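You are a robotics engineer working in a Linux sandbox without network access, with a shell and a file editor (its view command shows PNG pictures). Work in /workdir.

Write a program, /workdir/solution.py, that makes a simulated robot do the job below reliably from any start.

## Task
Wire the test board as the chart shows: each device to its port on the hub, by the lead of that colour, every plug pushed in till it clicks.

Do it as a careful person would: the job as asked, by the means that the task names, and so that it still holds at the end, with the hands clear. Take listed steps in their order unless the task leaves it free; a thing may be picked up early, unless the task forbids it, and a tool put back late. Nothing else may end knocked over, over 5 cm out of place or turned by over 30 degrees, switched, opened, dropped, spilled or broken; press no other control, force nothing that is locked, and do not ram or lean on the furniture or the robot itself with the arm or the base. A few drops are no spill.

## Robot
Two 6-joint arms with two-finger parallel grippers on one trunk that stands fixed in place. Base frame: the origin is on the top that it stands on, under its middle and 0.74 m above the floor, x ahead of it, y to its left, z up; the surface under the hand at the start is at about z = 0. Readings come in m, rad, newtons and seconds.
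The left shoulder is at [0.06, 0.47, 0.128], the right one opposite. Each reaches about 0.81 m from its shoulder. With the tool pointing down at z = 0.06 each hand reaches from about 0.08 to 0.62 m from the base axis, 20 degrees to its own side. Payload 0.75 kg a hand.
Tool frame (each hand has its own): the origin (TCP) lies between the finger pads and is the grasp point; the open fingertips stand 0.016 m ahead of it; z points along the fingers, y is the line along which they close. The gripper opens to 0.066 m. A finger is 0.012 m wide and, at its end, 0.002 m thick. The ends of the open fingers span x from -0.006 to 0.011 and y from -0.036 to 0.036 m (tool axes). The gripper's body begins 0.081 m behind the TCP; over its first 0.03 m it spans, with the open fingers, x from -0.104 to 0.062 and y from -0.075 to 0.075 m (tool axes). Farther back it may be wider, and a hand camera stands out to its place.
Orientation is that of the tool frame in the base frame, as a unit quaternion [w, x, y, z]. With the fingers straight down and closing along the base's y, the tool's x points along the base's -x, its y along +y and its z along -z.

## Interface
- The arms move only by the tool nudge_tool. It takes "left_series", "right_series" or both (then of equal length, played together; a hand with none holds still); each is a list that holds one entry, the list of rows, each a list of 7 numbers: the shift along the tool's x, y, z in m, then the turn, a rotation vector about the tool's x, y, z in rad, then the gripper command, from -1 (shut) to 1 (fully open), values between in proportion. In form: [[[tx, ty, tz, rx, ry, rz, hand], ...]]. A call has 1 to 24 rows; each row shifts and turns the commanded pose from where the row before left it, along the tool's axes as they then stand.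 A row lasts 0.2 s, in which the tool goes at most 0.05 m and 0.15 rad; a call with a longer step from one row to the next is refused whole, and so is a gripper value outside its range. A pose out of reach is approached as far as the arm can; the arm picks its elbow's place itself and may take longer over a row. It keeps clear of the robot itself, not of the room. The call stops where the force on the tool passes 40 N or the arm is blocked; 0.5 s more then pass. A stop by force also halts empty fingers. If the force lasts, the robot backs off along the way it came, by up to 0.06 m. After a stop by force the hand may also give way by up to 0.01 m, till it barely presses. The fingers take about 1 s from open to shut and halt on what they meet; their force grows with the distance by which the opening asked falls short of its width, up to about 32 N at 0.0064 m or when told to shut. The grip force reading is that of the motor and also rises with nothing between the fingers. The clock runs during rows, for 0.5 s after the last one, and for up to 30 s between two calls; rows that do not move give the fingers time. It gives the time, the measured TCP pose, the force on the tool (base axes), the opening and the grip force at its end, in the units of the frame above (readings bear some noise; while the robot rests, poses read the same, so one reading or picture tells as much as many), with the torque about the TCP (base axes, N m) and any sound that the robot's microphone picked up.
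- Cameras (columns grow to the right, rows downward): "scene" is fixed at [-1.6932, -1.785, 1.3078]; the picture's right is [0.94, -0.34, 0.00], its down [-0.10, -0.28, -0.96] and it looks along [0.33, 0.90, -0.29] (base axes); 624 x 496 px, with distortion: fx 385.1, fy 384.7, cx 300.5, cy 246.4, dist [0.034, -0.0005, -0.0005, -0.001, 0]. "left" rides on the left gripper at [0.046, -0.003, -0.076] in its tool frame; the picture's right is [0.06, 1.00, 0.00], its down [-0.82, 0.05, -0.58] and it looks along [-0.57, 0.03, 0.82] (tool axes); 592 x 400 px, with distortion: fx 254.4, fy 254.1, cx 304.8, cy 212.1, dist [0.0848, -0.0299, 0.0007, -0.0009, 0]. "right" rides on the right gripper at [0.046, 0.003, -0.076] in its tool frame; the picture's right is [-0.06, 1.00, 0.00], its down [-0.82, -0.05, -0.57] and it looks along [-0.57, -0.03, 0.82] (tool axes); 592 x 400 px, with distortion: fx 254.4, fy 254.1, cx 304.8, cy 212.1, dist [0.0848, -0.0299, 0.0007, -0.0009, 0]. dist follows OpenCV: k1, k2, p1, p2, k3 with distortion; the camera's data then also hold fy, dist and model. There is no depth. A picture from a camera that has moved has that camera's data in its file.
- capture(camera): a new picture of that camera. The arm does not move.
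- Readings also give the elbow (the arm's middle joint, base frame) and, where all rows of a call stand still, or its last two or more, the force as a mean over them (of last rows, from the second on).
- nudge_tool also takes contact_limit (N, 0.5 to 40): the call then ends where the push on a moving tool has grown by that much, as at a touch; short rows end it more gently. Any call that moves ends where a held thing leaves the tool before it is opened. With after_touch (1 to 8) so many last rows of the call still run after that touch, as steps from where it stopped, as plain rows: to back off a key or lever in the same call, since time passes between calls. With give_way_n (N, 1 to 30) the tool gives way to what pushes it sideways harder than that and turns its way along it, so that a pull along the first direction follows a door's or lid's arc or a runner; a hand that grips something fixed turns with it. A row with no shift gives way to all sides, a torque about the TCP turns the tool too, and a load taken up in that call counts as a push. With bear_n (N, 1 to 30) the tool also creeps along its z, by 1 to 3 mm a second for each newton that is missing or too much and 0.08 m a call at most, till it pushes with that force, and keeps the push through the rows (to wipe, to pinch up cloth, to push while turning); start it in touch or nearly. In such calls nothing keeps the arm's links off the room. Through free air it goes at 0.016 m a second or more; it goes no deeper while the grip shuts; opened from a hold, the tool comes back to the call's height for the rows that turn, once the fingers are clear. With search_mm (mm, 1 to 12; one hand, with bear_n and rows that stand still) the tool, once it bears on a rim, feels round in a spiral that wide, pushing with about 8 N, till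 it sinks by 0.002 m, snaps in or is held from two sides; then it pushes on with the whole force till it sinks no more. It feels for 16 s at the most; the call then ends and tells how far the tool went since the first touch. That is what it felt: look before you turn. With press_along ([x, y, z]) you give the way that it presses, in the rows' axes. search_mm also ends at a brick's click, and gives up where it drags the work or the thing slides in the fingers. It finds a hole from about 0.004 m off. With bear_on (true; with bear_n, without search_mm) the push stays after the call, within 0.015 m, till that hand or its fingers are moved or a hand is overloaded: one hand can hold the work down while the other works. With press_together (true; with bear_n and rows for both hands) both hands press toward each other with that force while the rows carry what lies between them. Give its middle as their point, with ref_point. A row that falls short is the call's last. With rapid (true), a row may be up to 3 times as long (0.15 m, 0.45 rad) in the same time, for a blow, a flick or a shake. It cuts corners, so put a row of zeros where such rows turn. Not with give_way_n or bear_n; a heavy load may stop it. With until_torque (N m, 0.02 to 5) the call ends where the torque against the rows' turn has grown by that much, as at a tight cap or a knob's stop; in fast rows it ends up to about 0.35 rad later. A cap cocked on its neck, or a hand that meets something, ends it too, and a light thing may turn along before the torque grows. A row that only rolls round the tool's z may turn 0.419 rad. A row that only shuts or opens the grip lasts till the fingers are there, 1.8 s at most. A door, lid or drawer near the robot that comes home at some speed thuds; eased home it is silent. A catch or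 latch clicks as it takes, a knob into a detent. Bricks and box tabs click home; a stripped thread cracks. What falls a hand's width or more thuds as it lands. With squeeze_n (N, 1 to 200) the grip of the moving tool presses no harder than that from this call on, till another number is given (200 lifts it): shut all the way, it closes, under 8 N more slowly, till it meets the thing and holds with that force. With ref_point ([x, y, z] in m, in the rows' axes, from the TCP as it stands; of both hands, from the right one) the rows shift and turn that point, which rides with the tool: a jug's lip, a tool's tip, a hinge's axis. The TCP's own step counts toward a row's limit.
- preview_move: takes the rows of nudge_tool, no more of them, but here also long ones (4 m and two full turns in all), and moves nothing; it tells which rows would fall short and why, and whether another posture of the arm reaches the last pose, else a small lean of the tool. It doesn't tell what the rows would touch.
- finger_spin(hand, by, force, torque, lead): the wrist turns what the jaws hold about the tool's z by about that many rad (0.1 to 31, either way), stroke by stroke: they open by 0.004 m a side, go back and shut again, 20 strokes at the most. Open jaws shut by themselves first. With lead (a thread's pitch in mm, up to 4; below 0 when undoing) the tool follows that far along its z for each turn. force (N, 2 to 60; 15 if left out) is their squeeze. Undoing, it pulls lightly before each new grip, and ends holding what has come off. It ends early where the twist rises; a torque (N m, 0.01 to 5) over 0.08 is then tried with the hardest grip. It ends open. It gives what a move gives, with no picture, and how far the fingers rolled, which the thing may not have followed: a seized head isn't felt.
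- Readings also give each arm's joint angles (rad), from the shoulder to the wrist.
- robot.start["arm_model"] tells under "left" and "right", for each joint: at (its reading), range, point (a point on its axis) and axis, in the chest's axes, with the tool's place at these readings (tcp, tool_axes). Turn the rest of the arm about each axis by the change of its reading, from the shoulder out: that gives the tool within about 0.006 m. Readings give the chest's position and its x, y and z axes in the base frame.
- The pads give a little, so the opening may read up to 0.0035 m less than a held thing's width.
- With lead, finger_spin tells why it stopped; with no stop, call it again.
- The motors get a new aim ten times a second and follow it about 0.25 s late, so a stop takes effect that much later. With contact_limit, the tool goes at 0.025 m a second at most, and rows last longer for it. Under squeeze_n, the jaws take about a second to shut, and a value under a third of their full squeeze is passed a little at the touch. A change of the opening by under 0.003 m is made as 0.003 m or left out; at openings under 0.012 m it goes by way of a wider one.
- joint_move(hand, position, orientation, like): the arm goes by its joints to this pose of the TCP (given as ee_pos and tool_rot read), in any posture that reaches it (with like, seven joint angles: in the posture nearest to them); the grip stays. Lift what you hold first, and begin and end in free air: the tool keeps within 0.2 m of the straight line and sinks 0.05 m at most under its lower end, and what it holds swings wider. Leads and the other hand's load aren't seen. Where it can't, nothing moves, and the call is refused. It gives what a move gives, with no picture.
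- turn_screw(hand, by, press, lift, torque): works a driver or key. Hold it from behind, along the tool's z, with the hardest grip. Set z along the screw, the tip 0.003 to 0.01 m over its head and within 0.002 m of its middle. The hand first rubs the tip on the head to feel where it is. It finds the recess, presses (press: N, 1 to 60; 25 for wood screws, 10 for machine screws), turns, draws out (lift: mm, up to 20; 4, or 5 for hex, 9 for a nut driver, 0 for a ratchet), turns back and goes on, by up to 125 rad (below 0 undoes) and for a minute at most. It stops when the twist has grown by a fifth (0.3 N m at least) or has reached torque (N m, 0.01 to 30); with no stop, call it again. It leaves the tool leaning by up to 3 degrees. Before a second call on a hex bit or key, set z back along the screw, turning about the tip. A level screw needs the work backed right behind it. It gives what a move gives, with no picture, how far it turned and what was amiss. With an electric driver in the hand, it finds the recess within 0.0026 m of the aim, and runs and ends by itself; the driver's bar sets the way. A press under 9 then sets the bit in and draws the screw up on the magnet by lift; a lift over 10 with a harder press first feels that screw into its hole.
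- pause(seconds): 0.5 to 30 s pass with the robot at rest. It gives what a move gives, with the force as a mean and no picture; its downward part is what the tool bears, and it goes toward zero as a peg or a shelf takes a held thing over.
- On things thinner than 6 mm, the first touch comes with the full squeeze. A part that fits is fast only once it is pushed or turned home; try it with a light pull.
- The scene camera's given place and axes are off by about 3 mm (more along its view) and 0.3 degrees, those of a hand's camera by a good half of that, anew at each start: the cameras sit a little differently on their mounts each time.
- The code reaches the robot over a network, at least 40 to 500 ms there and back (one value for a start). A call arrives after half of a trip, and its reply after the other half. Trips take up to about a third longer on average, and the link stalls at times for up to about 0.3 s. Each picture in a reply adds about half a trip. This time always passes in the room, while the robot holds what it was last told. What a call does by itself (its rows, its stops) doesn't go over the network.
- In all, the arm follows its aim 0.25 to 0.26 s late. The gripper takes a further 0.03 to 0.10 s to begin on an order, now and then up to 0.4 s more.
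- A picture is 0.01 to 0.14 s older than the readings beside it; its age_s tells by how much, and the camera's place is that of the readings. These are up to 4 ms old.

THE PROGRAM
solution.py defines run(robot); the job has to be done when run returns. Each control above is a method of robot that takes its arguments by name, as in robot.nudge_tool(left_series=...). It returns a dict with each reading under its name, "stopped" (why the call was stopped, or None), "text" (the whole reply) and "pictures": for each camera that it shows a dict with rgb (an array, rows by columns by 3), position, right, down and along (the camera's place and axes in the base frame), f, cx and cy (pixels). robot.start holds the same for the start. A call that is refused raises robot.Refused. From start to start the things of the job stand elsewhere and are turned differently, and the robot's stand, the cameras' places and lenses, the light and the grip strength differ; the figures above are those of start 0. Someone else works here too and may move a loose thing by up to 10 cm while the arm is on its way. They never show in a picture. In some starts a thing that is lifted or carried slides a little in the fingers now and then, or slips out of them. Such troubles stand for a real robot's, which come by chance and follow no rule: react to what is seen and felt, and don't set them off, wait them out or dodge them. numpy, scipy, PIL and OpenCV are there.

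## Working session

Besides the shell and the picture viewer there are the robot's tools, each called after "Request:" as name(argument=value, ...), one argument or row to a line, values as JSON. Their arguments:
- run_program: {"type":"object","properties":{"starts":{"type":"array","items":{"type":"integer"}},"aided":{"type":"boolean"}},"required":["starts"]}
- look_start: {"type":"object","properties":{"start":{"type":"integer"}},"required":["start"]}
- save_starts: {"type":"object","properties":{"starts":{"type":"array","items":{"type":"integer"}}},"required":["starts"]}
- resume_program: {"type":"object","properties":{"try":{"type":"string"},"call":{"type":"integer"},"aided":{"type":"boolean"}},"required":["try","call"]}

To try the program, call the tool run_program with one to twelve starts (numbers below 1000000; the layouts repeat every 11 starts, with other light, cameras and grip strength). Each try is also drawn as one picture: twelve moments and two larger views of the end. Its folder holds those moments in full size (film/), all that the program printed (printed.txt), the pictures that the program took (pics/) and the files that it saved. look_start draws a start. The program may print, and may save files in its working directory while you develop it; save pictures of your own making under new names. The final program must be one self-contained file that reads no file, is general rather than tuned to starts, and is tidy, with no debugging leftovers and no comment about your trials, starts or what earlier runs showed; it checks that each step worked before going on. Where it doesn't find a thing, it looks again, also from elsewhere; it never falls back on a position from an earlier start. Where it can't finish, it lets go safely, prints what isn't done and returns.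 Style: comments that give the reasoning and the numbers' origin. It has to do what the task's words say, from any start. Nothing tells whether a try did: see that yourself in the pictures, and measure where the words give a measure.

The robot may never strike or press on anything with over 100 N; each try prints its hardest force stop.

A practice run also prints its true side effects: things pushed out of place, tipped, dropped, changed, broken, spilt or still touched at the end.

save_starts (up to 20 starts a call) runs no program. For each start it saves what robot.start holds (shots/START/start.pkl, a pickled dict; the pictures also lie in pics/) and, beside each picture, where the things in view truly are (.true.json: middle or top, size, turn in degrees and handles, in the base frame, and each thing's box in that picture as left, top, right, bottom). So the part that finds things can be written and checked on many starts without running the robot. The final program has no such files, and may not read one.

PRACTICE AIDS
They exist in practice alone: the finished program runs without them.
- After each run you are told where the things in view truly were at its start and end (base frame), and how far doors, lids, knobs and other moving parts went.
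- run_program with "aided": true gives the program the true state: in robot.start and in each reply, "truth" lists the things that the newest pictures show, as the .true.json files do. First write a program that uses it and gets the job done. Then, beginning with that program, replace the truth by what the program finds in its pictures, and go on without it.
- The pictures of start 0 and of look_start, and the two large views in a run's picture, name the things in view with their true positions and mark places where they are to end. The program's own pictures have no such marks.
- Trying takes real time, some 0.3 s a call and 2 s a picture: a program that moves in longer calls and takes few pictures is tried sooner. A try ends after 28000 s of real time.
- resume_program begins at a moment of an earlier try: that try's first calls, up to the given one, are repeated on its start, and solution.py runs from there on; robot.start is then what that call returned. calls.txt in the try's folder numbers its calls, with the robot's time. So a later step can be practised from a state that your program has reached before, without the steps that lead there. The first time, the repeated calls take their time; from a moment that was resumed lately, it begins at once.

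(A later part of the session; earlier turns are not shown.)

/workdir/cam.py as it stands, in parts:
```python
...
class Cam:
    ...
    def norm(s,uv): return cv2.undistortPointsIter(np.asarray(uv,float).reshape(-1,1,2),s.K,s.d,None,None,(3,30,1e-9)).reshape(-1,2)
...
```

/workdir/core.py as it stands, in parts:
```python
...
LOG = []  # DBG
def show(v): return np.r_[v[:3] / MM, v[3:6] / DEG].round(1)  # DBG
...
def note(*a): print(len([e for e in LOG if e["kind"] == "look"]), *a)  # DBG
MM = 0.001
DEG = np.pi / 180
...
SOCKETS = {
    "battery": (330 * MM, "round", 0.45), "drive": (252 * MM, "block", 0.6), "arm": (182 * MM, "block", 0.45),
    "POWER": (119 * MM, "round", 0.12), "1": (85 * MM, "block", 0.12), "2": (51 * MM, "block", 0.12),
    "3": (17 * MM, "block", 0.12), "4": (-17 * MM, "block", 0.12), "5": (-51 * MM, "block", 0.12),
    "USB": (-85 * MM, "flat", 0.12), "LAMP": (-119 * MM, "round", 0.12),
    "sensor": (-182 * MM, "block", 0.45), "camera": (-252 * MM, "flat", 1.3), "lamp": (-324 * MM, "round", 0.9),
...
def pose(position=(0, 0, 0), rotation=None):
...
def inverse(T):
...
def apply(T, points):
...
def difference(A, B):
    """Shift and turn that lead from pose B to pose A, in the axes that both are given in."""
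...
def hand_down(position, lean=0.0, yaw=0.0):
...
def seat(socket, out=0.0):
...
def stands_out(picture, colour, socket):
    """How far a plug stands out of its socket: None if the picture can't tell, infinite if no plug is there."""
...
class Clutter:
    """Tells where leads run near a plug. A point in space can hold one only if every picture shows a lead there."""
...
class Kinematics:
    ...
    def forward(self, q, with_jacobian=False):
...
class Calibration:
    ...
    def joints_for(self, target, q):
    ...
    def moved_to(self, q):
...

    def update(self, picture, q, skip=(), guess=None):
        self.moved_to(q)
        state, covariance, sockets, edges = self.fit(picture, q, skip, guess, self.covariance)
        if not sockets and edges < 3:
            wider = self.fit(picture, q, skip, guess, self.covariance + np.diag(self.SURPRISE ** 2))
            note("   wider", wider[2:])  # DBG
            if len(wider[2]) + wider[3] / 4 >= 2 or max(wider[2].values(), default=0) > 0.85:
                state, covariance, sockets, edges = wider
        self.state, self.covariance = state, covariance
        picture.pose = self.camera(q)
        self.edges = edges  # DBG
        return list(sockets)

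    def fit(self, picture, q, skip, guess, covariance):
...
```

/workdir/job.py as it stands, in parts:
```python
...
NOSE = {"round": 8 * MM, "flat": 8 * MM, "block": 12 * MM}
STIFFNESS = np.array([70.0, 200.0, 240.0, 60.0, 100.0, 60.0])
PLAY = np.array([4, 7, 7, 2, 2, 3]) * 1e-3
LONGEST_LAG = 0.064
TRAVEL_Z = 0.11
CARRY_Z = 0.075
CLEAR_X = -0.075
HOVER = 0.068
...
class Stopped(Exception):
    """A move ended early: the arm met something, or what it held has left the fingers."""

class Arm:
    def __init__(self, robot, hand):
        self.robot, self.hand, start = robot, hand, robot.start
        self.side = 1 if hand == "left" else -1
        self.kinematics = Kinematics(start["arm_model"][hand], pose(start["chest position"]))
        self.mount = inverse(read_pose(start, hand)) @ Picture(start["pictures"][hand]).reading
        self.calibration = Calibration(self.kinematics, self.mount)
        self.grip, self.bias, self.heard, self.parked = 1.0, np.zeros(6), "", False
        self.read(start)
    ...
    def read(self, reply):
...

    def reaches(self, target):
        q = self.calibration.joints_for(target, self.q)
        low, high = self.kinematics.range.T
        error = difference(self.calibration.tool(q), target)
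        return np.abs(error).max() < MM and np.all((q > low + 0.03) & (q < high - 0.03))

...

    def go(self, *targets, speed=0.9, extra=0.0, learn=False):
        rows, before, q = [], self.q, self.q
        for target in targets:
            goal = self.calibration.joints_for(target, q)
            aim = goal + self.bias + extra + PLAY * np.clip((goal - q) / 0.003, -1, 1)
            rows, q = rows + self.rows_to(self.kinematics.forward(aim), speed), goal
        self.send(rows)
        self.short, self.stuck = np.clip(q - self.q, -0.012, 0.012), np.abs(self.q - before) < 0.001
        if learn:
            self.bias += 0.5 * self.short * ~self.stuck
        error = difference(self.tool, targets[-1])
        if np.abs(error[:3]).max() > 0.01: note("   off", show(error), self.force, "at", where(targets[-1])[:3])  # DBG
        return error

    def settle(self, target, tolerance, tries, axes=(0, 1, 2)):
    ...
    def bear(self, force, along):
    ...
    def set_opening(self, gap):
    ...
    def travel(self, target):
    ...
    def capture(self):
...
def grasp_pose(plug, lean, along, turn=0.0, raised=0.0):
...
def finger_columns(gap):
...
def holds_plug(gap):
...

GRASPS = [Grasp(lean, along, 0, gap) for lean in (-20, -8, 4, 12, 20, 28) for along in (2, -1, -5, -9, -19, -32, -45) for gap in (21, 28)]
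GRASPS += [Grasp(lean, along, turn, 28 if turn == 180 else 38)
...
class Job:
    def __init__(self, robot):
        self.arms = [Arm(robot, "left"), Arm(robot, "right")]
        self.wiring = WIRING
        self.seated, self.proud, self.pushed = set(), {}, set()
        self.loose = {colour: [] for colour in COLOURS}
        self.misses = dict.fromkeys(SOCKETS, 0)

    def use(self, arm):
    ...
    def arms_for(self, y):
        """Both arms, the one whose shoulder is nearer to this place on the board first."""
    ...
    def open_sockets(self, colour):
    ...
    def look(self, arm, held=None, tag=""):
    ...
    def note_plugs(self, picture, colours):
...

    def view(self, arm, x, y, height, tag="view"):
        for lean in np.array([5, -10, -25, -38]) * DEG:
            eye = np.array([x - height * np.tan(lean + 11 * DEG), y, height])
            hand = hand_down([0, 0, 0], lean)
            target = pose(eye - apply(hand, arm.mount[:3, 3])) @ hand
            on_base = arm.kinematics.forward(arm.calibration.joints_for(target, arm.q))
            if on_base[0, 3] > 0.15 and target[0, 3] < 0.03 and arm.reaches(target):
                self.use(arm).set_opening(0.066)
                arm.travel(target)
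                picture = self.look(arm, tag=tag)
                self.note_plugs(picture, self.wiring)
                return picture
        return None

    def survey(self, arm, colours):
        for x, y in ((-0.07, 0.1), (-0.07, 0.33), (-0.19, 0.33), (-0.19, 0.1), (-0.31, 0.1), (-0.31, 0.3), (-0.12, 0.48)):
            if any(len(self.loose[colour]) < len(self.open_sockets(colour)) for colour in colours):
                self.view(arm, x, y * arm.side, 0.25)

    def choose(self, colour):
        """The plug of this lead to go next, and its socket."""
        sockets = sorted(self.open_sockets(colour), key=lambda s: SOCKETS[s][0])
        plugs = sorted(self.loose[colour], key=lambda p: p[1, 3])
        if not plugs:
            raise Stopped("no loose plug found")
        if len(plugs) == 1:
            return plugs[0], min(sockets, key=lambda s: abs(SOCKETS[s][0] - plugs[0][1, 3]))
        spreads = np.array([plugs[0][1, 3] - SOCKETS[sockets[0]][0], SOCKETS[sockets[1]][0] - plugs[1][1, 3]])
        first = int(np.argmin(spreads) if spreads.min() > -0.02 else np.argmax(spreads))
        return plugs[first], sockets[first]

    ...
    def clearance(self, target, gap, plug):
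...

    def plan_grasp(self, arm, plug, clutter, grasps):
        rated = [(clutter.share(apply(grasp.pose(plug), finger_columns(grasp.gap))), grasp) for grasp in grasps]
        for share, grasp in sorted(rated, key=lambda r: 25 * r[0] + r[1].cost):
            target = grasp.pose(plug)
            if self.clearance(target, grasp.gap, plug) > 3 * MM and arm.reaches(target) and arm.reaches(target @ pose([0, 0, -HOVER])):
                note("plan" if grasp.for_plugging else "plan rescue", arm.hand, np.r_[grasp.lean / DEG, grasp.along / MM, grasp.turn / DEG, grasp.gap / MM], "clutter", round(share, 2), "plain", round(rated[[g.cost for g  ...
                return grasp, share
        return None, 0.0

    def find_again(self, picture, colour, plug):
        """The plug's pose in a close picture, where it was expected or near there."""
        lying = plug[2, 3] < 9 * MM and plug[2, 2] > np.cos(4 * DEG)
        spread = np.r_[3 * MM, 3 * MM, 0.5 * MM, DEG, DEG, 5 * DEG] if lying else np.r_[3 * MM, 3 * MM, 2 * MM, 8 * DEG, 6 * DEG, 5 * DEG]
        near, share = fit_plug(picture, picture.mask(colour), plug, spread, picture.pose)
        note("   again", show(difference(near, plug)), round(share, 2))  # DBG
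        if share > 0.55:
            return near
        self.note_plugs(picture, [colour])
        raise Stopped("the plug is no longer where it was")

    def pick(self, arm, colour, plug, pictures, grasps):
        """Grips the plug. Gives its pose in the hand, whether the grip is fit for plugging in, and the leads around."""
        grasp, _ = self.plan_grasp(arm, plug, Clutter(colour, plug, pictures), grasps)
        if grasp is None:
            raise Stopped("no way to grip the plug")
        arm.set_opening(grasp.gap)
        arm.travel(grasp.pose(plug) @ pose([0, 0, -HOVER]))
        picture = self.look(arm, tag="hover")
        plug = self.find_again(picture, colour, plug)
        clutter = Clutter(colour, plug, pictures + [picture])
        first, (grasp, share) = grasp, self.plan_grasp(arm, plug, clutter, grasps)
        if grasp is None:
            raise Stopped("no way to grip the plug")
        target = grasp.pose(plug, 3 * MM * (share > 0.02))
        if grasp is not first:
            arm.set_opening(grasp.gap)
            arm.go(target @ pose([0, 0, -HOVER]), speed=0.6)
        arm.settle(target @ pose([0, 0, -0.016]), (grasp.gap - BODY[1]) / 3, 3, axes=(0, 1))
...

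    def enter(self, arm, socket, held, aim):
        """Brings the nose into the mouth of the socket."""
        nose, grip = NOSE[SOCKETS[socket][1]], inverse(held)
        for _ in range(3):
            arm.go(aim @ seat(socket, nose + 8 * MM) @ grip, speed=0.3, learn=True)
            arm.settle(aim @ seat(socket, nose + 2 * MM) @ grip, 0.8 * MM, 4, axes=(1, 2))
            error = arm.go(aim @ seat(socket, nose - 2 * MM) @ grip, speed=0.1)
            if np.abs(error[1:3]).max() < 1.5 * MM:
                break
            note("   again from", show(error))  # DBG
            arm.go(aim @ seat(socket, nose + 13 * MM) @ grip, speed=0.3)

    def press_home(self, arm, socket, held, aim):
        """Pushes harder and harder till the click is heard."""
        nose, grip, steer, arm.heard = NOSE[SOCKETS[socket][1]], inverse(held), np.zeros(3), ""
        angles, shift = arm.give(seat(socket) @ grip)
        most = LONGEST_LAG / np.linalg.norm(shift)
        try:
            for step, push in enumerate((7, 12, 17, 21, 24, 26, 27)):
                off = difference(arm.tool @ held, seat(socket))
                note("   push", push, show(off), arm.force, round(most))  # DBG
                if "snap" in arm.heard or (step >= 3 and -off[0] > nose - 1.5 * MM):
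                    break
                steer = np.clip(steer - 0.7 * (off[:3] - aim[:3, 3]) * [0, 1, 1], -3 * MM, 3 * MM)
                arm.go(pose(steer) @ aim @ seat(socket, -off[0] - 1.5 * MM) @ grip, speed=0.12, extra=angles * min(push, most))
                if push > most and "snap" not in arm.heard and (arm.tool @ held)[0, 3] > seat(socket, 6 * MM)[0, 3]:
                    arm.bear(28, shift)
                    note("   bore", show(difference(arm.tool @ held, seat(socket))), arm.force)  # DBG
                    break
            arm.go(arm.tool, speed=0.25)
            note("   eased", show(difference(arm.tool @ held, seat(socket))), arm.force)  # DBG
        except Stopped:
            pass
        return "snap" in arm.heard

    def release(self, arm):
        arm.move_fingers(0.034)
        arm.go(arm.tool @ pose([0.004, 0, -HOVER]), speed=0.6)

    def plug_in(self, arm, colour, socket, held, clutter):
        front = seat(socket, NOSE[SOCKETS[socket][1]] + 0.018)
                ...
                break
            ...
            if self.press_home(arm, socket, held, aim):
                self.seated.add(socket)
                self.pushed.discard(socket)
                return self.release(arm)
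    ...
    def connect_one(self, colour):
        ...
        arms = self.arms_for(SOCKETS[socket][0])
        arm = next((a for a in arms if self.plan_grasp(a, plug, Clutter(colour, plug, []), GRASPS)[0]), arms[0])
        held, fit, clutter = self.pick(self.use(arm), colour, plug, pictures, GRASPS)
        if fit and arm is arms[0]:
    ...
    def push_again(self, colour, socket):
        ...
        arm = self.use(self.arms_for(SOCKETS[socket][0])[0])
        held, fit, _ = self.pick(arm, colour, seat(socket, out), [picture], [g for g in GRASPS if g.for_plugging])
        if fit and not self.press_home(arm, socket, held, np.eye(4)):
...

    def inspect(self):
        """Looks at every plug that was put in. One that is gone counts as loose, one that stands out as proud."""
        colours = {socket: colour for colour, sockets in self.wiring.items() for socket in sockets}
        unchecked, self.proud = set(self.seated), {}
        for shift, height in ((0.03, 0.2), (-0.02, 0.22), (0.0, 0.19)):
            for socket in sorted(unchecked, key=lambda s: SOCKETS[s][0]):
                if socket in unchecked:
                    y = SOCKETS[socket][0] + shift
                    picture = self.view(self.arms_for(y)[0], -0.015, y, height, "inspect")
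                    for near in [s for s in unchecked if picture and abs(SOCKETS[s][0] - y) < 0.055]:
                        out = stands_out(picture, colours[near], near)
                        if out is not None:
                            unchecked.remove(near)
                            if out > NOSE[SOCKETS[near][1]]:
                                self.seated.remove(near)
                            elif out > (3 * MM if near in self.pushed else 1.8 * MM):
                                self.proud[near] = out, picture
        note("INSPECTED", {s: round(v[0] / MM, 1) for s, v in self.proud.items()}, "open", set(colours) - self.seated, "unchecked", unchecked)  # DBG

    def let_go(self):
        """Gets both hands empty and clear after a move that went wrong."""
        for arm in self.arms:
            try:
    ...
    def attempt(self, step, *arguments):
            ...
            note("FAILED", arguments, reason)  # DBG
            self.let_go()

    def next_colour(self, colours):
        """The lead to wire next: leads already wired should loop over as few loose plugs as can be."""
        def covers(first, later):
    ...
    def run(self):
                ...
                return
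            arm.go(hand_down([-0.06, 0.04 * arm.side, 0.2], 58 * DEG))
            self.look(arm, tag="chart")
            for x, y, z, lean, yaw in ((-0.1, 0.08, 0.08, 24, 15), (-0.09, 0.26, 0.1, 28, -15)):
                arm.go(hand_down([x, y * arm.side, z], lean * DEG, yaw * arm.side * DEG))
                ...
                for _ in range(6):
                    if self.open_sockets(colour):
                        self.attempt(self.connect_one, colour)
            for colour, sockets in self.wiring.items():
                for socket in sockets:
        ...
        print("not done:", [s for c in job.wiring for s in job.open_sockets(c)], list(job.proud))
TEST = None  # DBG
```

```bash
cd /workdir && python3 - <<'E'
c=open('core.py').read()
c=c.replace('''    def update(self, picture, q, skip=(), guess=None):
        self.moved_to(q)
        state, covariance, sockets, edges = self.fit(picture, q, skip, guess, self.covariance)
        if not sockets and edges < 3:
            wider = self.fit(picture, q, skip, guess, self.covariance + np.diag(self.SURPRISE ** 2))
''','''    def update(self, picture, q, skip=(), guess=None):
        self.moved_to(q)
        guesses = [None] if guess is None else [pose([0, y * MM, 0]) @ guess for y in (0, -20, 20)]
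        fits = [self.fit(picture, q, skip, guess, self.covariance) for guess in guesses]
        state, covariance, sockets, edges = max(fits, key=lambda fit: sum(fit[2].values()))
        if not sockets and edges < 3:
            wider = self.fit(picture, q, skip, guess, self.covariance + np.diag(self.SURPRISE ** 2))
''')
open('core.py','w').write(c)

j=open('job.py').read()
def rep(a,b,n=1):
    global j
    assert j.count(a)>=1,a
    j=j.replace(a,b)
def block(start,end,new):
    global j
    a=j.index(start); b=j.index(end,a)
    j=j[:a]+new+j[b:]
rep('LONGEST_LAG = 0.064\n','LONGEST_LAG, LARGEST_TWIST = 0.064, 6.5 * DEG\n')
block('    def reaches(self, target):','    def go(self','''    def bend(self, target):
        """The elbow's bend with the tool at this pose; below zero if the arm can't get there."""
        q = self.calibration.joints_for(target, self.q)
        low, high = self.kinematics.range.T
        error = difference(self.calibration.tool(q), target)
        return q[2] if np.abs(error).max() < MM and np.all((q > low + 0.03) & (q < high - 0.03)) else -1.0

    def reaches(self, target):
        return self.bend(target) > 0.25

    def give(self, target):
        """Joint angles by which the arm gives way for each newton that a held plug is pushed into the board with."""
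        q = self.calibration.joints_for(target, self.q) + self.calibration.state[6:12]
        tool, J = self.kinematics.forward(q, True)
        force = tool[:3, :3] @ target[0, :3]
        angles = J.T @ np.r_[force, np.cross(tool[:3, 2] * 13 * MM, force)] / STIFFNESS
        shift, twist = np.split(J @ angles, 2)
        return angles, tool[:3, :3].T @ shift, min(LONGEST_LAG / np.linalg.norm(shift), LARGEST_TWIST / np.linalg.norm(twist))

''')
rep('for lean in (-20, -8, 4, 12, 20, 28) for along','for lean in (-20, -8, 4, 12, 20, 28, 36) for along')
block('    def view(self, arm','    def choose(','''    def view(self, arm, x, y, height, tag="view"):
        targets = []
        for lean in np.array([5, -10, 18, -25, 30, -38]) * DEG:
            eye = np.array([x - height * np.tan(lean + 11 * DEG), y, height])
            hand = hand_down([0, 0, 0], lean)
            target = pose(eye - apply(hand, arm.mount[:3, 3])) @ hand
            on_base = arm.kinematics.forward(arm.calibration.joints_for(target, arm.q))
            if on_base[0, 3] > 0.15 and target[0, 3] < 0.03 and arm.reaches(target):
                targets.append(target)
        if not targets:
            return None
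        self.use(arm).set_opening(0.066)
        arm.travel(max(targets, key=lambda target: min(arm.bend(target), EASY_BEND)))
        picture = self.look(arm, tag=tag)
        self.note_plugs(picture, self.wiring)
        return picture

    def survey(self, arm, colours):
        for x, y in ((-0.07, 0.1), (-0.07, 0.33), (-0.19, 0.33), (-0.19, 0.1), (-0.31, 0.1), (-0.31, 0.3), (-0.12, 0.48)):
            if any(len(self.loose[colour]) < len(self.open_sockets(colour)) for colour in colours):
                self.view(arm, x, y * arm.side, 0.25)

''')
rep('TRAVEL_Z = 0.11\n','EASY_BEND = 0.8\nTRAVEL_Z = 0.11\n')
rep('''class Arm:''','''class Missing(Stopped):
    """A plug is nowhere to be seen."""


class Arm:''')
rep('raise Stopped("no loose plug found")','raise Missing("no loose plug found")')
block('    def plan_grasp(','    def find_again(','''    def plan_grasp(self, arm, plug, clutter, grasps, socket):
        """The best way to grip the plug, and how much of the fingers' way down to it is crossed by leads."""
        bends = {lean: arm.bend(grasp_pose(seat(socket), lean, 0.0)) if socket else EASY_BEND for lean in {g.lean for g in grasps}}
        stretch = lambda grasp: np.interp(bends[grasp.lean], [0.25, 0.3, EASY_BEND], [30, 2, 0]) * grasp.for_plugging
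        rated = [(clutter.share(apply(grasp.pose(plug), finger_columns(grasp.gap))), grasp) for grasp in grasps]
        for share, grasp in sorted(rated, key=lambda r: 25 * r[0] + r[1].cost + stretch(r[1])):
            target = grasp.pose(plug)
            if self.clearance(target, grasp.gap, plug) > 3 * MM and arm.reaches(target) and arm.reaches(target @ pose([0, 0, -HOVER])):
                note("plan" if grasp.for_plugging else "plan rescue", arm.hand, np.r_[grasp.lean / DEG, grasp.along / MM, grasp.turn / DEG, grasp.gap / MM], "clutter", round(share, 2), "plain", round(rated[[g.cost for g in grasps].index(0)][0], 2), "bend", round(bends[grasp.lean], 2))  # DBG
                return grasp, share
        return None, 0.0

''')
rep('def pick(self, arm, colour, plug, pictures, grasps):','def pick(self, arm, colour, plug, pictures, grasps, socket):')
rep('Clutter(colour, plug, pictures), grasps)','Clutter(colour, plug, pictures), grasps, socket)')
rep('self.plan_grasp(arm, plug, clutter, grasps)','self.plan_grasp(arm, plug, clutter, grasps, socket)')
rep('Clutter(colour, plug, []), GRASPS)[0])','Clutter(colour, plug, []), GRASPS, None)[0])')
rep('colour, plug, pictures, GRASPS)','colour, plug, pictures, GRASPS, socket if arm is arms[0] else None)')
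rep('[g for g in GRASPS if g.for_plugging])','[g for g in GRASPS if g.for_plugging], socket)')
block('    def enter(','    def release(','''    def enter(self, arm, socket, held, aim):
        """Brings the nose into the mouth of the socket."""
        nose, grip = NOSE[SOCKETS[socket][1]], inverse(held)
        correction = np.array([0, 0, 0.4 * MM])
        for attempt in range(3):
            if attempt:
                arm.go(aim @ seat(socket, nose + 13 * MM) @ grip, speed=0.3)
            arm.go(aim @ seat(socket, nose + 8 * MM) @ grip, speed=0.3, learn=True)
            arm.settle(aim @ seat(socket, nose + 2 * MM) @ grip, 0.8 * MM, 4, axes=(1, 2))
            arm.go(pose(correction) @ aim @ seat(socket, nose - 2 * MM) @ grip, speed=0.1)
            off = difference(arm.tool @ held, aim @ seat(socket))[:3] * [0, 1, 1]
            if abs(off[1]) < 1.2 * MM and abs(off[2]) < 0.8 * MM:
                break
            correction -= 0.6 * np.clip(off, -2 * MM, 2 * MM)
            note("   again from", off / MM)  # DBG

    def press_home(self, arm, socket, held, aim):
        """Pushes harder and harder till the click is heard."""
        nose, grip, arm.heard = NOSE[SOCKETS[socket][1]], inverse(held), ""
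        angles, shift, most = arm.give(seat(socket) @ grip)
        off = lambda: difference(arm.tool @ held, seat(socket))[:3]
        for pushes in ((7, 12, 17, 21), (17, 24, 28), None):
            steer = np.zeros(3)
            try:
                for push in pushes or ():
                    note("   push", push, show(difference(arm.tool @ held, seat(socket))), arm.force, round(most))  # DBG
                    if nose + off()[0] > 3.5 * MM:
                        sideways = off() * [0, 1, 1]
                    else:
                        steer = np.clip(steer - 0.7 * (off() - aim[:3, 3]) * [0, 1, 1], -2 * MM, 2 * MM)
                        sideways = aim[:3, 3] + steer
                    arm.go(pose(sideways) @ seat(socket, -off()[0] - 1.5 * MM) @ grip, speed=0.12, extra=angles * min(push, most))
                    if "snap" in arm.heard or push >= most:
                        break
                if pushes is None:
                    arm.bear(28, shift)
                note("   pushed", show(difference(arm.tool @ held, seat(socket))), arm.force)  # DBG
                arm.go(arm.tool, speed=0.25)
            except Stopped:
                pass
            note("   eased", show(difference(arm.tool @ held, seat(socket))), arm.force)  # DBG
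            if "snap" in arm.heard or nose + off()[0] < 2.5 * MM or not holds_plug(arm.gap):
                break
        if TEST2: TEST2(self, arm, socket, held)  # DBG
        return "snap" in arm.heard

''')
block('    def inspect(self):','    def let_go(','''    def inspect(self):
        """Looks at every plug that was put in. One that is gone counts as loose, one that stands out as proud."""
        colours = {socket: colour for colour, sockets in self.wiring.items() for socket in sockets}
        unsure, faults = set(self.clicked), {}
        for shift, height in ((0.03, 0.2), (-0.02, 0.22), (0.0, 0.19)):
            waiting = sorted(unsure, key=lambda s: SOCKETS[s][0])
            while waiting:
                y = SOCKETS[waiting[0]][0] + shift
                picture = self.view(self.arms_for(y)[0], -0.015, y, height, "inspect")
                for socket in [s for s in waiting if abs(SOCKETS[s][0] - y) < 0.055]:
                    waiting.remove(socket)
                    out = stands_out(picture, colours[socket], socket) if picture else None
                    if out is not None and out < (3 * MM if socket in self.pushed else 1.8 * MM):
                        unsure.remove(socket)
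                        self.seated.add(socket)
                    elif out is not None:
                        faults[socket] = out, picture
        self.proud = {s: faults[s] for s in unsure if s in faults and faults[s][0] <= NOSE[SOCKETS[s][1]]}
        self.seated -= {s for s in unsure if s in faults and s not in self.proud}
        note("INSPECTED", {s: round(v[0] / MM, 1) for s, v in self.proud.items()}, "open", set(colours) - self.seated, "unsure", unsure)  # DBG

''')
rep('self.seated, self.proud, self.pushed = set(), {}, set()','self.clicked, self.seated, self.proud, self.pushed = set(), set(), {}, set()')
rep('''                self.seated.add(socket)
                self.pushed.discard''','''                self.clicked.add(socket)
                self.seated.add(socket)
                self.pushed.discard''')
rep('''            self.let_go()

''','''            self.let_go()
            return reason

''')
rep('''                    if self.open_sockets(colour):
                        self.attempt(self.connect_one, colour)
''','''                    if not self.open_sockets(colour) or isinstance(self.attempt(self.connect_one, colour), Missing):
                        break
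''')
rep('''            arm.go(hand_down([-0.06, 0.04 * arm.side, 0.2], 58 * DEG))
            self.look(arm, tag="chart")
''','''            arm.go(hand_down([-0.04, 0.07 * arm.side, 0.28], 57 * DEG))
            arm.capture()
            LOG[-1]["tag"] = "chart"  # DBG
''')
rep('TEST = None  # DBG','TEST = TEST2 = None  # DBG')
open('job.py','w').write(j)
E
cat > solution.py <<'E'
import sys, io, contextlib; sys.path.insert(0,'/workdir')
import job
from job import *
def only(j):
    full=dict(j.wiring); j.wiring={'yellow':full['yellow']}
def extra(j,arm,socket,held):
    if socket!='2': return
    grip=inverse(held); angles,shift,most=arm.give(seat(socket)@grip); heard=arm.heard
    rep=lambda t: note('   XX',t,show(difference(arm.tool@held,seat(socket))),arm.force,'lag',show(difference(arm.command,arm.reading)),round(LOG[-1]['reply']['time'],1))
    rep('before')
    for f in (18,28):
        try: arm.bear(f,shift)
        except Stopped: pass
        rep('bear')
        arm.go(arm.tool,speed=.25); rep('eased')
    for f in (24,28):
        try: arm.go(arm.tool,speed=.9,extra=angles*f)
        except Stopped: note(LOG[-1]['reply']['text'][:200].replace('\n','|'))
        rep('fast')
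        arm.go(arm.tool,speed=.25); rep('eased')
    arm.heard=heard
job.TEST=only; job.TEST2=extra
def run(robot):
    with open('notes.txt','w',buffering=1) as f, contextlib.redirect_stdout(f):
        job.run(robot)
    t=open('notes.txt').read().split('\n')
    print(t[-2], {k:sum(k in l for l in t) for k in ('=====','FAILED','STOPPED','rescue','SLID','pop','look front')})
E
python3 -c "import solution"
```

```text
(no output)
```

Request:
run_program(
  starts=[4,6,9,3],
  aided=true,
)

```text
start 4: the program ran to its end; ended at 248 s after 130 calls; force stops 4, the hardest at 40 N; side effects: none; picture: runs/013_start4/film.png
truly, at the start (base frame, m): red lead middle [0.355, 0.307, 0.003]; red plug middle [0.456, 0.321, 0.007], turned -100.0 degrees; red plug middle [0.445, 0.26, 0.007], turned -100.0 degrees; yellow lead middle [0.255, 0.152, 0.003]; yellow plug middle [0.356, 0.175, 0.007], turned -95.0 degrees; yellow plug middle [0.351, 0.113, 0.007], turned -95.0 degrees; blue lead middle [0.249, -0.014, 0.004]; blue plug middle [0.348, 0.014, 0.007], turned -92.0 degrees; blue plug middle [0.347, -0.048, 0.007], turned -92.0 degrees; purple lead middle [0.35, -0.038, 0.003]; purple plug middle [0.448, -0.005, 0.007], turned -89.0 degrees; purple plug middle [0.449, -0.067, 0.007], turned -89.0 degrees; white lead middle [0.263, -0.172, 0.003]; white plug middle [0.361, -0.198, 0.007], turned -123.0 degrees; white plug middle [0.328, -0.25, 0.007], turned -123.0 degrees; orange lead middle [0.281, -0.373, 0.003]
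truly, at the end (base frame, m): red lead middle [0.355, 0.307, 0.003]; red plug middle [0.456, 0.321, 0.007], turned -100.0 degrees; red plug middle [0.445, 0.26, 0.007], turned -100.0 degrees; yellow lead middle [0.398, 0.105, 0.024]; yellow plug middle [0.483, 0.202, 0.04], turned -90.0 degrees; yellow plug middle [0.482, 0.003, 0.04], turned -94.0 degrees; blue lead middle [0.249, -0.014, 0.004]; blue plug middle [0.348, 0.014, 0.007], turned -92.0 degrees; blue plug middle [0.347, -0.048, 0.007], turned -92.0 degrees; purple lead middle [0.35, -0.038, 0.003]; purple plug middle [0.448, -0.005, 0.007], turned -89.0 degrees; purple plug middle [0.449, -0.067, 0.007], turned -89.0 degrees; white lead middle [0.263, -0.172, 0.003]; white plug middle [0.361, -0.198, 0.007], turned -123.0 degrees; white plug middle [0.328, -0.25, 0.007], turned -123.0 degrees; orange lead middle [0.281, -0.373, 0.003]
not done: [] [] {'=====': 3, 'FAILED': 0, 'STOPPED': 8, 'rescue': 0, 'SLID': 0, 'pop': 0, 'look front': 2}

start 6: the program ran to its end; ended at 148 s after 77 calls; force stops 1, the hardest at 40 N; side effects: none; picture: runs/013_start6/film.png
truly, at the start (base frame, m): red lead middle [0.341, 0.274, 0.003]; red plug middle [0.428, 0.326, 0.007], turned -77.0 degrees; red plug middle [0.443, 0.266, 0.007], turned -77.0 degrees; yellow lead middle [0.338, 0.165, 0.003]; yellow plug middle [0.441, 0.179, 0.007], turned -100.0 degrees; yellow plug middle [0.43, 0.118, 0.007], turned -100.0 degrees; blue lead middle [0.333, -0.015, 0.003]; blue plug middle [0.411, 0.054, 0.007], turned -66.0 degrees; blue plug middle [0.436, -0.003, 0.007], turned -66.0 degrees; purple lead middle [0.268, -0.125, 0.003]; purple plug middle [0.367, -0.097, 0.007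], turned -92.0 degrees; purple plug middle [0.365, -0.159, 0.007], turned -92.0 degrees; white lead middle [0.332, -0.198, 0.003]; white plug middle [0.437, -0.202, 0.007], turned -117.0 degrees; white plug middle [0.409, -0.258, 0.007], turned -117.0 degrees; orange lead middle [0.311, -0.382, 0.003]
truly, at the end (base frame, m): red plug middle [0.428, 0.326, 0.007], turned -77.0 degrees; red plug middle [0.443, 0.266, 0.007], turned -77.0 degrees; yellow lead middle [0.398, 0.104, 0.024]; yellow plug middle [0.483, 0.202, 0.04], turned -90.0 degrees; blue lead middle [0.333, -0.015, 0.003]; blue plug middle [0.411, 0.054, 0.007], turned -66.0 degrees; purple lead middle [0.268, -0.125, 0.003]; purple plug middle [0.367, -0.097, 0.007], turned -92.0 degrees; purple plug middle [0.365, -0.159, 0.007], turned -92.0 degrees; white lead middle [0.332, -0.198, 0.003]; white plug middle [0.409, -0.258, 0.007], turned -117.0 degrees; orange lead middle [0.311, -0.382, 0.003]; orange plug middle [0.402, -0.336, 0.007], turned -81.0 degrees; orange plug middle [0.411, -0.398, 0.007], turned -81.0 degrees
not done: [] [] {'=====': 2, 'FAILED': 0, 'STOPPED': 3, 'rescue': 0, 'SLID': 0, 'pop': 0, 'look front': 2}

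start 9: the program ran to its end; ended at 150 s after 84 calls; force stops 0; side effects: none; picture: runs/013_start9/film.png
truly, at the start (base frame, m): red lead middle [0.283, 0.356, 0.003]; red plug middle [0.376, 0.397, 0.007], turned -84.0 degrees; red plug middle [0.382, 0.335, 0.007], turned -84.0 degrees; yellow lead middle [0.226, 0.167, 0.003]; yellow plug middle [0.327, 0.19, 0.007], turned -95.0 degrees; yellow plug middle [0.321, 0.128, 0.007], turned -95.0 degrees; blue lead middle [0.297, 0.151, 0.004]; blue plug middle [0.401, 0.165, 0.007], turned -101.0 degrees; blue plug middle [0.389, 0.104, 0.007], turned -101.0 degrees; purple lead middle [0.234, -0.038, 0.003]; purple plug middle [0.337, -0.03, 0.007], turned -103.0 degrees; purple plug middle [0.324, -0.09, 0.007], turned -103.0 degrees; white lead middle [0.252, -0.212, 0.003]; white plug middle [0.339, -0.16, 0.007], turned -77.0 degrees; white plug middle [0.353, -0.22, 0.007], turned -77.0 degrees; orange lead middle [0.304, -0.396, 0.003]
truly, at the end (base frame, m): red plug middle [0.376, 0.397, 0.007], turned -84.0 degrees; red plug middle [0.382, 0.335, 0.007], turned -84.0 degrees; yellow lead middle [0.35, 0.155, 0.02]; yellow plug middle [0.433, 0.252, 0.04], turned -89.0 degrees; blue lead middle [0.298, 0.15, 0.004]; blue plug middle [0.402, 0.165, 0.007], turned -97.0 degrees; blue plug middle [0.389, 0.105, 0.007], turned -103.0 degrees; purple lead middle [0.234, -0.038, 0.003]; purple plug middle [0.337, -0.03, 0.007], turned -103.0 degrees; purple plug middle [0.324, -0.09, 0.007], turned -103.0 degrees; white lead middle [0.252, -0.212, 0.003]; white plug middle [0.339, -0.16, 0.007], turned -77.0 degrees; orange lead middle [0.304, -0.396, 0.003]; orange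 plug middle [0.381, -0.33, 0.007], turned -67.0 degrees; orange plug middle [0.405, -0.388, 0.007], turned -67.0 degrees
not done: [] [] {'=====': 2, 'FAILED': 0, 'STOPPED': 3, 'rescue': 0, 'SLID': 0, 'pop': 0, 'look front': 2}

start 3: the program ran to its end; ended at 179 s after 81 calls; force stops 0; side effects: none; picture: runs/013_start3/film.png
truly, at the start (base frame, m): red lead middle [0.042, 0.211, 0.003]; yellow lead middle [0.13, 0.079, 0.003]; yellow plug middle [0.219, 0.131, 0.007], turned -77.0 degrees; yellow plug middle [0.233, 0.071, 0.007], turned -77.0 degrees; blue lead middle [0.121, -0.021, 0.003]; blue plug middle [0.215, 0.02, 0.007], turned -83.0 degrees; blue plug middle [0.223, -0.041, 0.007], turned -83.0 degrees; purple lead middle [0.125, -0.117, 0.003]; purple plug middle [0.228, -0.123, 0.007], turned -111.0 degrees; white plug middle [0.231, -0.282, 0.007], turned -93.0 degrees; white plug middle [0.228, -0.344, 0.007], turned -93.0 degrees; orange lead middle [-0.026, -0.318, 0.003]; orange plug middle [0.072, -0.29, 0.007], turned -92.0 degrees; wiring chart middle [0.522, -0.162, 0.133], turned -89.0 degrees
truly, at the end (base frame, m): red lead middle [0.042, 0.211, 0.003]; yellow lead middle [0.199, 0.051, 0.024]; yellow plug middle [0.283, 0.152, 0.04], turned -90.0 degrees; yellow plug middle [0.283, -0.05, 0.04], turned -88.0 degrees; blue lead middle [0.121, -0.021, 0.003]; blue plug middle [0.215, 0.02, 0.007], turned -83.0 degrees; blue plug middle [0.223, -0.041, 0.007], turned -83.0 degrees; purple lead middle [0.125, -0.117, 0.003]; purple plug middle [0.228, -0.123, 0.007], turned -111.0 degrees; purple plug middle [0.206, -0.181, 0.007], turned -111.0 degrees; white lead middle [0.137, -0.307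, 0.003]; white plug middle [0.231, -0.282, 0.007], turned -93.0 degrees; white plug middle [0.228, -0.344, 0.007], turned -93.0 degrees; orange lead middle [-0.026, -0.318, 0.003]; orange plug middle [0.072, -0.29, 0.007], turned -92.0 degrees; wiring chart middle [0.522, -0.162, 0.133], turned -89.0 degrees
not done: [] [] {'=====': 2, 'FAILED': 0, 'STOPPED': 3, 'rescue': 0, 'SLID': 0, 'pop': 0, 'look front': 2}
```

```bash
cd /workdir && for s in 4 6; do grep -vE "seen|board|calibrate" runs/013_start$s/notes.txt | cut -c1-260 | sed -n '/===== yellow 2/,$p' | head -64; echo; done
```

```text
19 ===== yellow 2 [-132.4  154.4    6.7    0.4   -0.3  -59.8] 04:38:11
19 plan left [12. -1.  0. 28.] clutter 0.0 plain 0.0 bend 0.8
19 plan left [28. -1.  0. 28.] clutter 0.0 plain 0.0 bend 0.75
20    again [ 0.  -0.1  0.2  0.5  0.4 -0.5] 1.0
20 plan left [28. -1.  0. 28.] clutter 0.0 plain 0.0 bend 0.76
20    settled 0 [ 2.2  1.5 -0.5  0.1 -0.1  0.3] [-3.6  5.   1.1]
20    settled 0 [ 1.4  0.1  0.  -0.2 -0.2 -0.1] [-3.7  5.3  0.4]
20 grip 0.0139 [   3.3   -1.2   14.4   -0.2 -151.2    0.4]
20    back 0 [0.0, 0.0, 0.0, 0.0, 0.0]
21    look front ['2'] [-0.  -0.  -0.1 -0.  -0.1 -0.1]
21    held [ 0.3 -0.4 -0.1  0.1  0.1  0.4] 1.0 [ 0.3 -0.4 -0.3  0.2  0.4  0.4] 1.0 
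21    settled 0 [ 0.6 -0.1 -0.2  0.1  0.1  0.2] [-7.8 12.3  0.3]
21    again from [-0.  -1.2 -0.3]
21    settled 2 [-0.4 -0.4  0.3 -0.   0.1  0. ] [-8.1 12.5 -1.5]
21    push 7 [-11.2  -0.1   0.2   0.    0.2  -0.2] [-6.7  9.5 -0.6] 14
21    push 12 [-8.2 -0.1 -1.  -0.1  0.1 -0.1] [-12.1   8.1  -1. ] 14
21    push 17 [-5.  -0.7 -1.  -0.3 -0.   0.1] [-15.8   5.3   0.3] 14
21    pushed [-3.5 -0.9 -0.8  0.2  0.2 -0. ] [-21.3  11.1  -1. ]
21    eased [-3.5 -0.4 -0.4  0.3  0.5  0.1] [-9.6 12.4 -1.7]
21    push 17 [-3.5 -0.4 -0.4  0.3  0.5  0.1] [-9.6 12.4 -1.7] 14
21    pushed [-3.5 -1.  -0.9  0.1  0.2 -0.1] [-11.7  -6.4   2.2]
21    eased [-3.3 -0.6 -0.6  0.   0.2  0.3] [-1.6  0.8  4.1]
21 HEARD snap
21 d: snap
21    pushed [ 0.6  0.2 -0.1  0.4  3.1 -4.4] [-30.4  18.9  -0.6]
21    eased [ 0.6  0.2 -0.1  0.3  3.3 -4.2] [-30.7  17.3  -0.3]
21    XX before [ 0.6  0.2 -0.1  0.3  3.3 -4.2] [-30.7  17.3  -0.3] lag [-0.   0.  -0.   0.  -0.1 -0.1] 158.4
21 STOPPED stopped in row 8 (left hand): the force on the tool passed its limit at 40 N (the readings are from after the stop); the commanded pose is now the measured one [-16.3  52.4  54.9]
21    XX bear [ 0.6  0.8  0.5  0.4  3.7 -4.8] [ 0.9 -0.7  0.4] lag [0. 0. 0. 0. 0. 0.] 160.5
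21    XX eased [ 0.6  0.8  0.5  0.4  3.7 -4.8] [ 1.  -0.8  2. ] lag [-0.  0. -0. -0. -0. -0.] 161.5
21 STOPPED stopped in row 10 (left hand): the force on the tool passed its limit at 40 N (the readings are from after the stop); the commanded pose is now the measured one [-15.4  52.6  55. ]
21    XX bear [ 0.7  1.2  0.5  1.4  6.4 -7.2] [ 3.7 -8.   4.3] lag [0. 0. 0. 0. 0. 0.] 164.1
21    XX eased [ 0.7  1.3  0.4  1.4  6.4 -7.2] [ 4.5 -7.3  3.5] lag [-0.  -0.1  0.1 -0.  -0.  -0. ] 165.0
21 STOPPED stopped in row 6 (left hand): the arm was blocked; the commanded pose is now the measured one [-15.2  53.2  54.9]
21 time: 166.8|left_ee_pos: [0.4816, 0.0047, 0.0557]|left_tool_rot: [0.194, 0.073, 0.978, 0.009]|left_ft_force: [-8.6, 12.6, -3.1]|left_ft_torque: [-0.05, -0.09, 0.1]|left_finger_gap: 0.0139|left_grasp_f
21    XX fast [ 0.9  1.8  0.4  1.1  6.5 -7.1] [-8.6 12.6 -3.1] lag [0. 0. 0. 0. 0. 0.] 166.8
21    XX eased [ 0.9  1.9  0.4  1.1  6.5 -7.1] [-8.8 12.  -2.6] lag [-0.  -0.1 -0.  -0.  -0.  -0. ] 167.8
21 STOPPED stopped in row 6 (left hand): the arm was blocked; the commanded pose is now the measured one [-15.2  53.4  54.7]
21 time: 169.6|left_ee_pos: [0.4816, 0.0049, 0.0555]|left_tool_rot: [0.195, 0.071, 0.978, 0.008]|left_ft_force: [2.2, -1.8, 0.7]|left_ft_torque: [-0.08, -0.04, 0.08]|left_finger_gap: 0.0139|left_grasp_fo
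21    XX fast [ 0.9  1.9  0.2  0.9  6.4 -6.9] [ 2.2 -1.8  0.7] lag [0. 0. 0. 0. 0. 0.] 169.6
21    XX eased [ 0.9  1.9  0.2  0.9  6.4 -6.9] [-4.8  5.1  0.2] lag [-0.  0. -0. -0. -0. -0.] 170.6
22    stands 2 4.5 0.27 1.0 0.1 0.96
23    stands drive -0.5 0.05 1.0 -0.4 0.95
24    stands 2 5.5 0.3 1.0 -0.1 0.98
25    stands 2 6.5 0.29 0.99 0.1 0.96
25 INSPECTED {'2': np.float64(3.3)} open set() unsure {'2'}
25 ===== again yellow 2 3.3022570802114775
25 plan left [28. -1.  0. 28.] clutter 0.0 plain 0.0 bend 0.76
26    again [ 1.7  1.3  1.9 -0.5  2.8 -4.3] 0.96
26 plan left [28. -1.  0. 28.] clutter 0.0 plain 0.0 bend 0.76
26    settled 0 [-1.2 -0.5  1.1 -0.1 -0.  -0.3] [-0.3 -1.6  1.5]
26    settled 1 [ 0.5 -0.5  0.9  0.  -0.2 -0. ] [ 4.5 -6.2  1.1]
26 grip 0.0139 [   1.9   -0.6   13.    -0.3 -149.1   -1.2]
26    push 7 [-1.6  2.   1.9  0.4  2.7 -4.3] [-2.5  3.7 -0.9] 14
26    push 12 [-1.4  0.2  1.2 -0.3  0.1 -0.2] [-13.6   8.6   0.6] 14
26    push 17 [-1.1 -0.   1.1  0.1  0.2 -0.3] [-21.8  13.3   0.9] 14
26    pushed [-1.  -0.1  1.   0.   0.2 -0. ] [-26.1  14.5   2.2]
26    eased [-1.   0.5  1.3  0.1  0.3  0.2] [-6.8 10.5  1.1]
26    push 17 [-1.   0.5  1.3  0.1  0.3  0.2] [-6.8 10.5  1.1] 14
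26    pushed [-1.   0.1  1.  -0.   0.  -0.3] [-13.6  -4.7   3.1]
26    eased [-1.   0.6  1.3 -0.2  0.1 -0.2] [-7.6 10.9  0.5]
26 s so far: 4, the hardest at 40 N
26    pushed [-0.9  0.3  1.8  0.4  3.2 -4.4] [-31.9  17.7   0.3]
26    eased [-0.9  0.3  1.8  0.3  3.4 -4.6] [-33.7  20.6   1.5]

15 ===== yellow 2 [-65.1 168.6   6.6   1.2  -0.5 -17.7] 04:37:35
15 plan left [20. -1.  0. 28.] clutter 0.0 plain 0.0 bend 0.8
15 plan left [28. -1.  0. 28.] clutter 0.0 plain 0.0 bend 0.83
16    again [ 0.5 -0.2  0.1 -0.5  0.8 -0.8] 1.0
16 plan left [28. -1.  0. 28.] clutter 0.0 plain 0.0 bend 0.83
16    settled 0 [ 1.1 -0.4  0.5  0.2 -0.6 -0.4] [-3.2  5.4  2.2]
16    settled 0 [ 1.1  0.3  0.8 -0.4 -0.   0.1] [-5.2  3.5  1.2]
16 grip 0.0139 [   3.6   -0.9   14.2    0.2 -151.5    1. ]
16    back 0 [0.0, 0.0, 0.0, 0.0, 0.0]
17    look front ['2'] [ 0.   0.3 -0.2  0.  -0.   0. ]
17    held [-0.2  0.1 -0.5 -0.  -0.1  0.7] 1.0 [-0.1  0.1 -0.8 -0.   0.3  0.7] 1.0 
17    settled 0 [-0.4  0.1 -0.7  0.4  0.2  0.2] [-9.  12.8 -0.5]
17    push 7 [-10.9  -0.   -0.1   0.2   0.1  -0.2] [-9.5 13.   1.3] 14
17    push 12 [-6.3  0.9  0.   0.  -0.   0.1] [-13.8   9.9  -2.8] 14
17    push 17 [-3.8  0.9 -0.2 -0.  -0.1 -0.1] [-21.   11.8  -0.7] 14
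17 HEARD snap
17    pushed [ 0.7  1.3 -0.1 -0.2 -0.1 -0.3] [-14.7   0.3   0.8]
17    eased [ 0.5  0.7 -0.3 -0.2 -0.2 -0.1] [-3.9  6.9 -1.3]
17    XX before [ 0.5  0.7 -0.3 -0.2 -0.2 -0.1] [-3.9  6.9 -1.3] lag [ 0.9 -0.4  0.5 -0.2 -0.1 -0.4] 124.4
17 
17    XX bear [ 0.8  1.9 -0.   0.1  2.5 -4.2] [-28.5  16.5   2.2] lag [0. 0. 0. 0. 0. 0.] 127.4
17    XX eased [ 0.8  2.   0.1  0.1  2.6 -4.2] [-27.6  15.2   2.2] lag [-0.   0.  -0.1 -0.  -0.1  0. ] 128.5
17 STOPPED stopped in row 4 (left hand): the force on the tool passed its limit at 40 N (the readings are from after the stop); the commanded pose is now the measured one [-16.1  52.3  54. ]
17    XX bear [ 0.6  1.1  0.1  0.1  3.4 -5.1] [  6.1 -10.8   3.6] lag [0. 0. 0. 0. 0. 0.] 129.8
17    XX eased [ 0.6  1.1  0.1  0.1  3.4 -5.1] [ 6.3 -9.4  2.3] lag [-0.  0. -0. -0. -0. -0.] 130.9
17 STOPPED stopped in row 6 (left hand): the arm was blocked; the commanded pose is now the measured one [-16.2  52.7  53.8]
17 time: 132.7|left_ee_pos: [0.477, 0.0001, 0.0544]|left_tool_rot: [0.215, 0.025, 0.976, -0.036]|left_ft_force: [6.1, -9.6, 3.7]|left_ft_torque: [0.12, 0.0, 0.1]|left_finger_gap: 0.0139|left_grasp_force:
17    XX fast [ 0.6  1.4  0.  -0.2  2.9 -5.2] [ 6.1 -9.6  3.7] lag [0. 0. 0. 0. 0. 0.] 132.7
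17    XX eased [ 0.6  1.4  0.  -0.2  2.9 -5.2] [ 7.1 -9.8  4.4] lag [-0.  0. -0. -0. -0. -0.] 133.7
17 STOPPED stopped in row 6 (left hand): the arm was blocked; the commanded pose is now the measured one [-16.2  52.9  53.8]
17 time: 135.4|left_ee_pos: [0.477, 0.0003, 0.0544]|left_tool_rot: [0.217, 0.027, 0.975, -0.039]|left_ft_force: [6.8, -10.2, 3.4]|left_ft_torque: [0.13, 0.02, 0.1]|left_finger_gap: 0.0139|left_grasp_forc
17    XX fast [ 0.6  1.5 -0.  -0.5  2.7 -5.5] [  6.8 -10.2   3.4] lag [0. 0. 0. 0. 0. 0.] 135.4
17    XX eased [ 0.7  1.5  0.  -0.4  2.5 -5.5] [ 6.2 -8.3  3. ] lag [-0.   0.  -0.  -0.1  0.1 -0. ] 136.5
18    stands 2 -2.0 0.21 1.0 -0.4 1.0
19    stands drive -0.5 0.05 1.0 -0.5 1.0
19 INSPECTED {} open set() unsure set()
not done: [] []
```

```bash
cd /workdir && for s in 9 3; do grep -E "=====|push|eased|HEARD|again from|stands|wider|STOPPED" runs/013_start$s/notes.txt | grep -v XX | cut -c1-130 ; echo; done; python3 vw.py 013_start4 "[2,9,21,24]"
```

```text
14 ===== yellow drive [-119.9  189.8    6.8    0.    -0.2   -5.2] 04:36:39
16    push 7 [-10.7   0.1  -0.6   0.   -0.1  -0.1] [-6.9  2.8  0.1] 28
16    push 12 [-8.9 -0.1 -0.2 -0.3  0.3 -0.3] [-10.3   1.7  -3. ] 28
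16    push 17 [-5.6  0.3  0.7 -0.1 -0.2 -0.2] [-12.   -0.2  -3.1] 28
16    push 21 [-3.4  0.4  0.7 -0.2  0.1 -0.1] [-23.7   2.7  -0.4] 28
16 HEARD snap
16    pushed [ 0.9  0.5  1.  -0.4 -0.4 -0. ] [-19.3  -1.3  -2.7]
16    eased [ 0.8 -0.   0.9 -0.5 -0.4 -0.2] [-0.2 -1.8  1.3]
17 ===== yellow 2 [-116.5  132.     6.8    0.3   -0.1  -32.7] 04:37:44
19    push 7 [-11.4   0.4  -0.2   0.2   0.2  -0.4] [-7.5  9.3 -1. ] 17
19    push 12 [-6.4  0.3 -0.5  0.  -0.1 -0. ] [-13.4   8.1  -1.5] 17
19    push 17 [-4.1  0.8 -0.5  0.2  0.1  0. ] [-19.2   7.5   0.1] 17
19 HEARD snap
19    pushed [ 0.5  1.1 -0.6 -0.2 -0.3 -0.2] [-21.7   2.2  -1.6]
19    eased [-0.2  0.4 -0.3 -0.3 -0.2 -0.3] [-3.3  3.7  0.3]
19 STOPPED stopped in row 9 (left hand): the arm was blocked; the commanded pose is now the measured one [-13.7  52.5  52.7]
19 STOPPED stopped in row 5 (left hand): the arm was blocked; the commanded pose is now the measured one [-13.7  53.   52.5]
19 STOPPED stopped in row 6 (left hand): the arm was blocked; the commanded pose is now the measured one [-13.5  53.1  52.5]
20    stands 2 -1.0 0.25 1.0 -0.1 0.96
21    stands drive 0.0 0.07 1.0 -0.4 1.0

12 ===== yellow drive [-77.1 230.5   6.7  -0.3  -0.2  12.2] 04:36:47
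14    push 7 [-11.4  -0.    0.2   0.1  -0.   -0.1] [-2.6  3.2  1.2] 30
14    push 12 [-9.  -0.1 -0.4 -0.1  0.1 -0.2] [-6.6 -0.2 -2.1] 30
14    push 17 [-5.9 -0.4 -0.3 -0.1  0.  -0.1] [-11.9   2.3  -5.8] 30
14 HEARD snap
14    pushed [ 0.2 -0.5 -0.7 -0.3 -0.2  0.2] [-15.6   1.8  -2.6]
14    eased [ 0.3  0.3 -0.2 -0.3 -0.1  0.3] [-1.8  2.5  1.5]
15 ===== yellow 2 [-60.  172.7   6.8   0.4  -0.2 -12.3] 04:37:55
17    push 7 [-10.4  -0.1  -0.2  -0.   -0.1   0.3] [-1.1 -1.9 -0.8] 19
17    push 12 [-8.2  0.3  0.6  0.3  0.1  0. ] [-8.5 -4.6 -3.1] 19
17    push 17 [-4.2  0.5  0.5  0.2 -0.   0.3] [-11.6   0.8  -0.5] 19
17    push 21 [-2.8  0.8  0.3  0.2 -0.   0.3] [-20.4  -3.8  -2.3] 19
17 HEARD snap
17    pushed [ 1.   0.8  0.5  0.4 -0.2  0.1] [-21.5  -4.   -2.8]
17    eased [ 1.  -0.3  0.3  0.4 -0.2 -0.2] [-0.6  3.4  2.2]
17 STOPPED stopped in row 9 (right hand): the arm was blocked; the commanded pose is now the measured one [-15.7  50.4  51.7]
17 STOPPED stopped in row 4 (right hand): the arm was blocked; the commanded pose is now the measured one [-15.3  50.1  51.6]
17 STOPPED stopped in row 5 (right hand): the arm was blocked; the commanded pose is now the measured one [-15.3  50.   51.6]
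18    stands 2 0.5 0.11 1.0 -0.2 1.0
19    stands drive -0.5 0.06 1.0 -0.5 0.98
```

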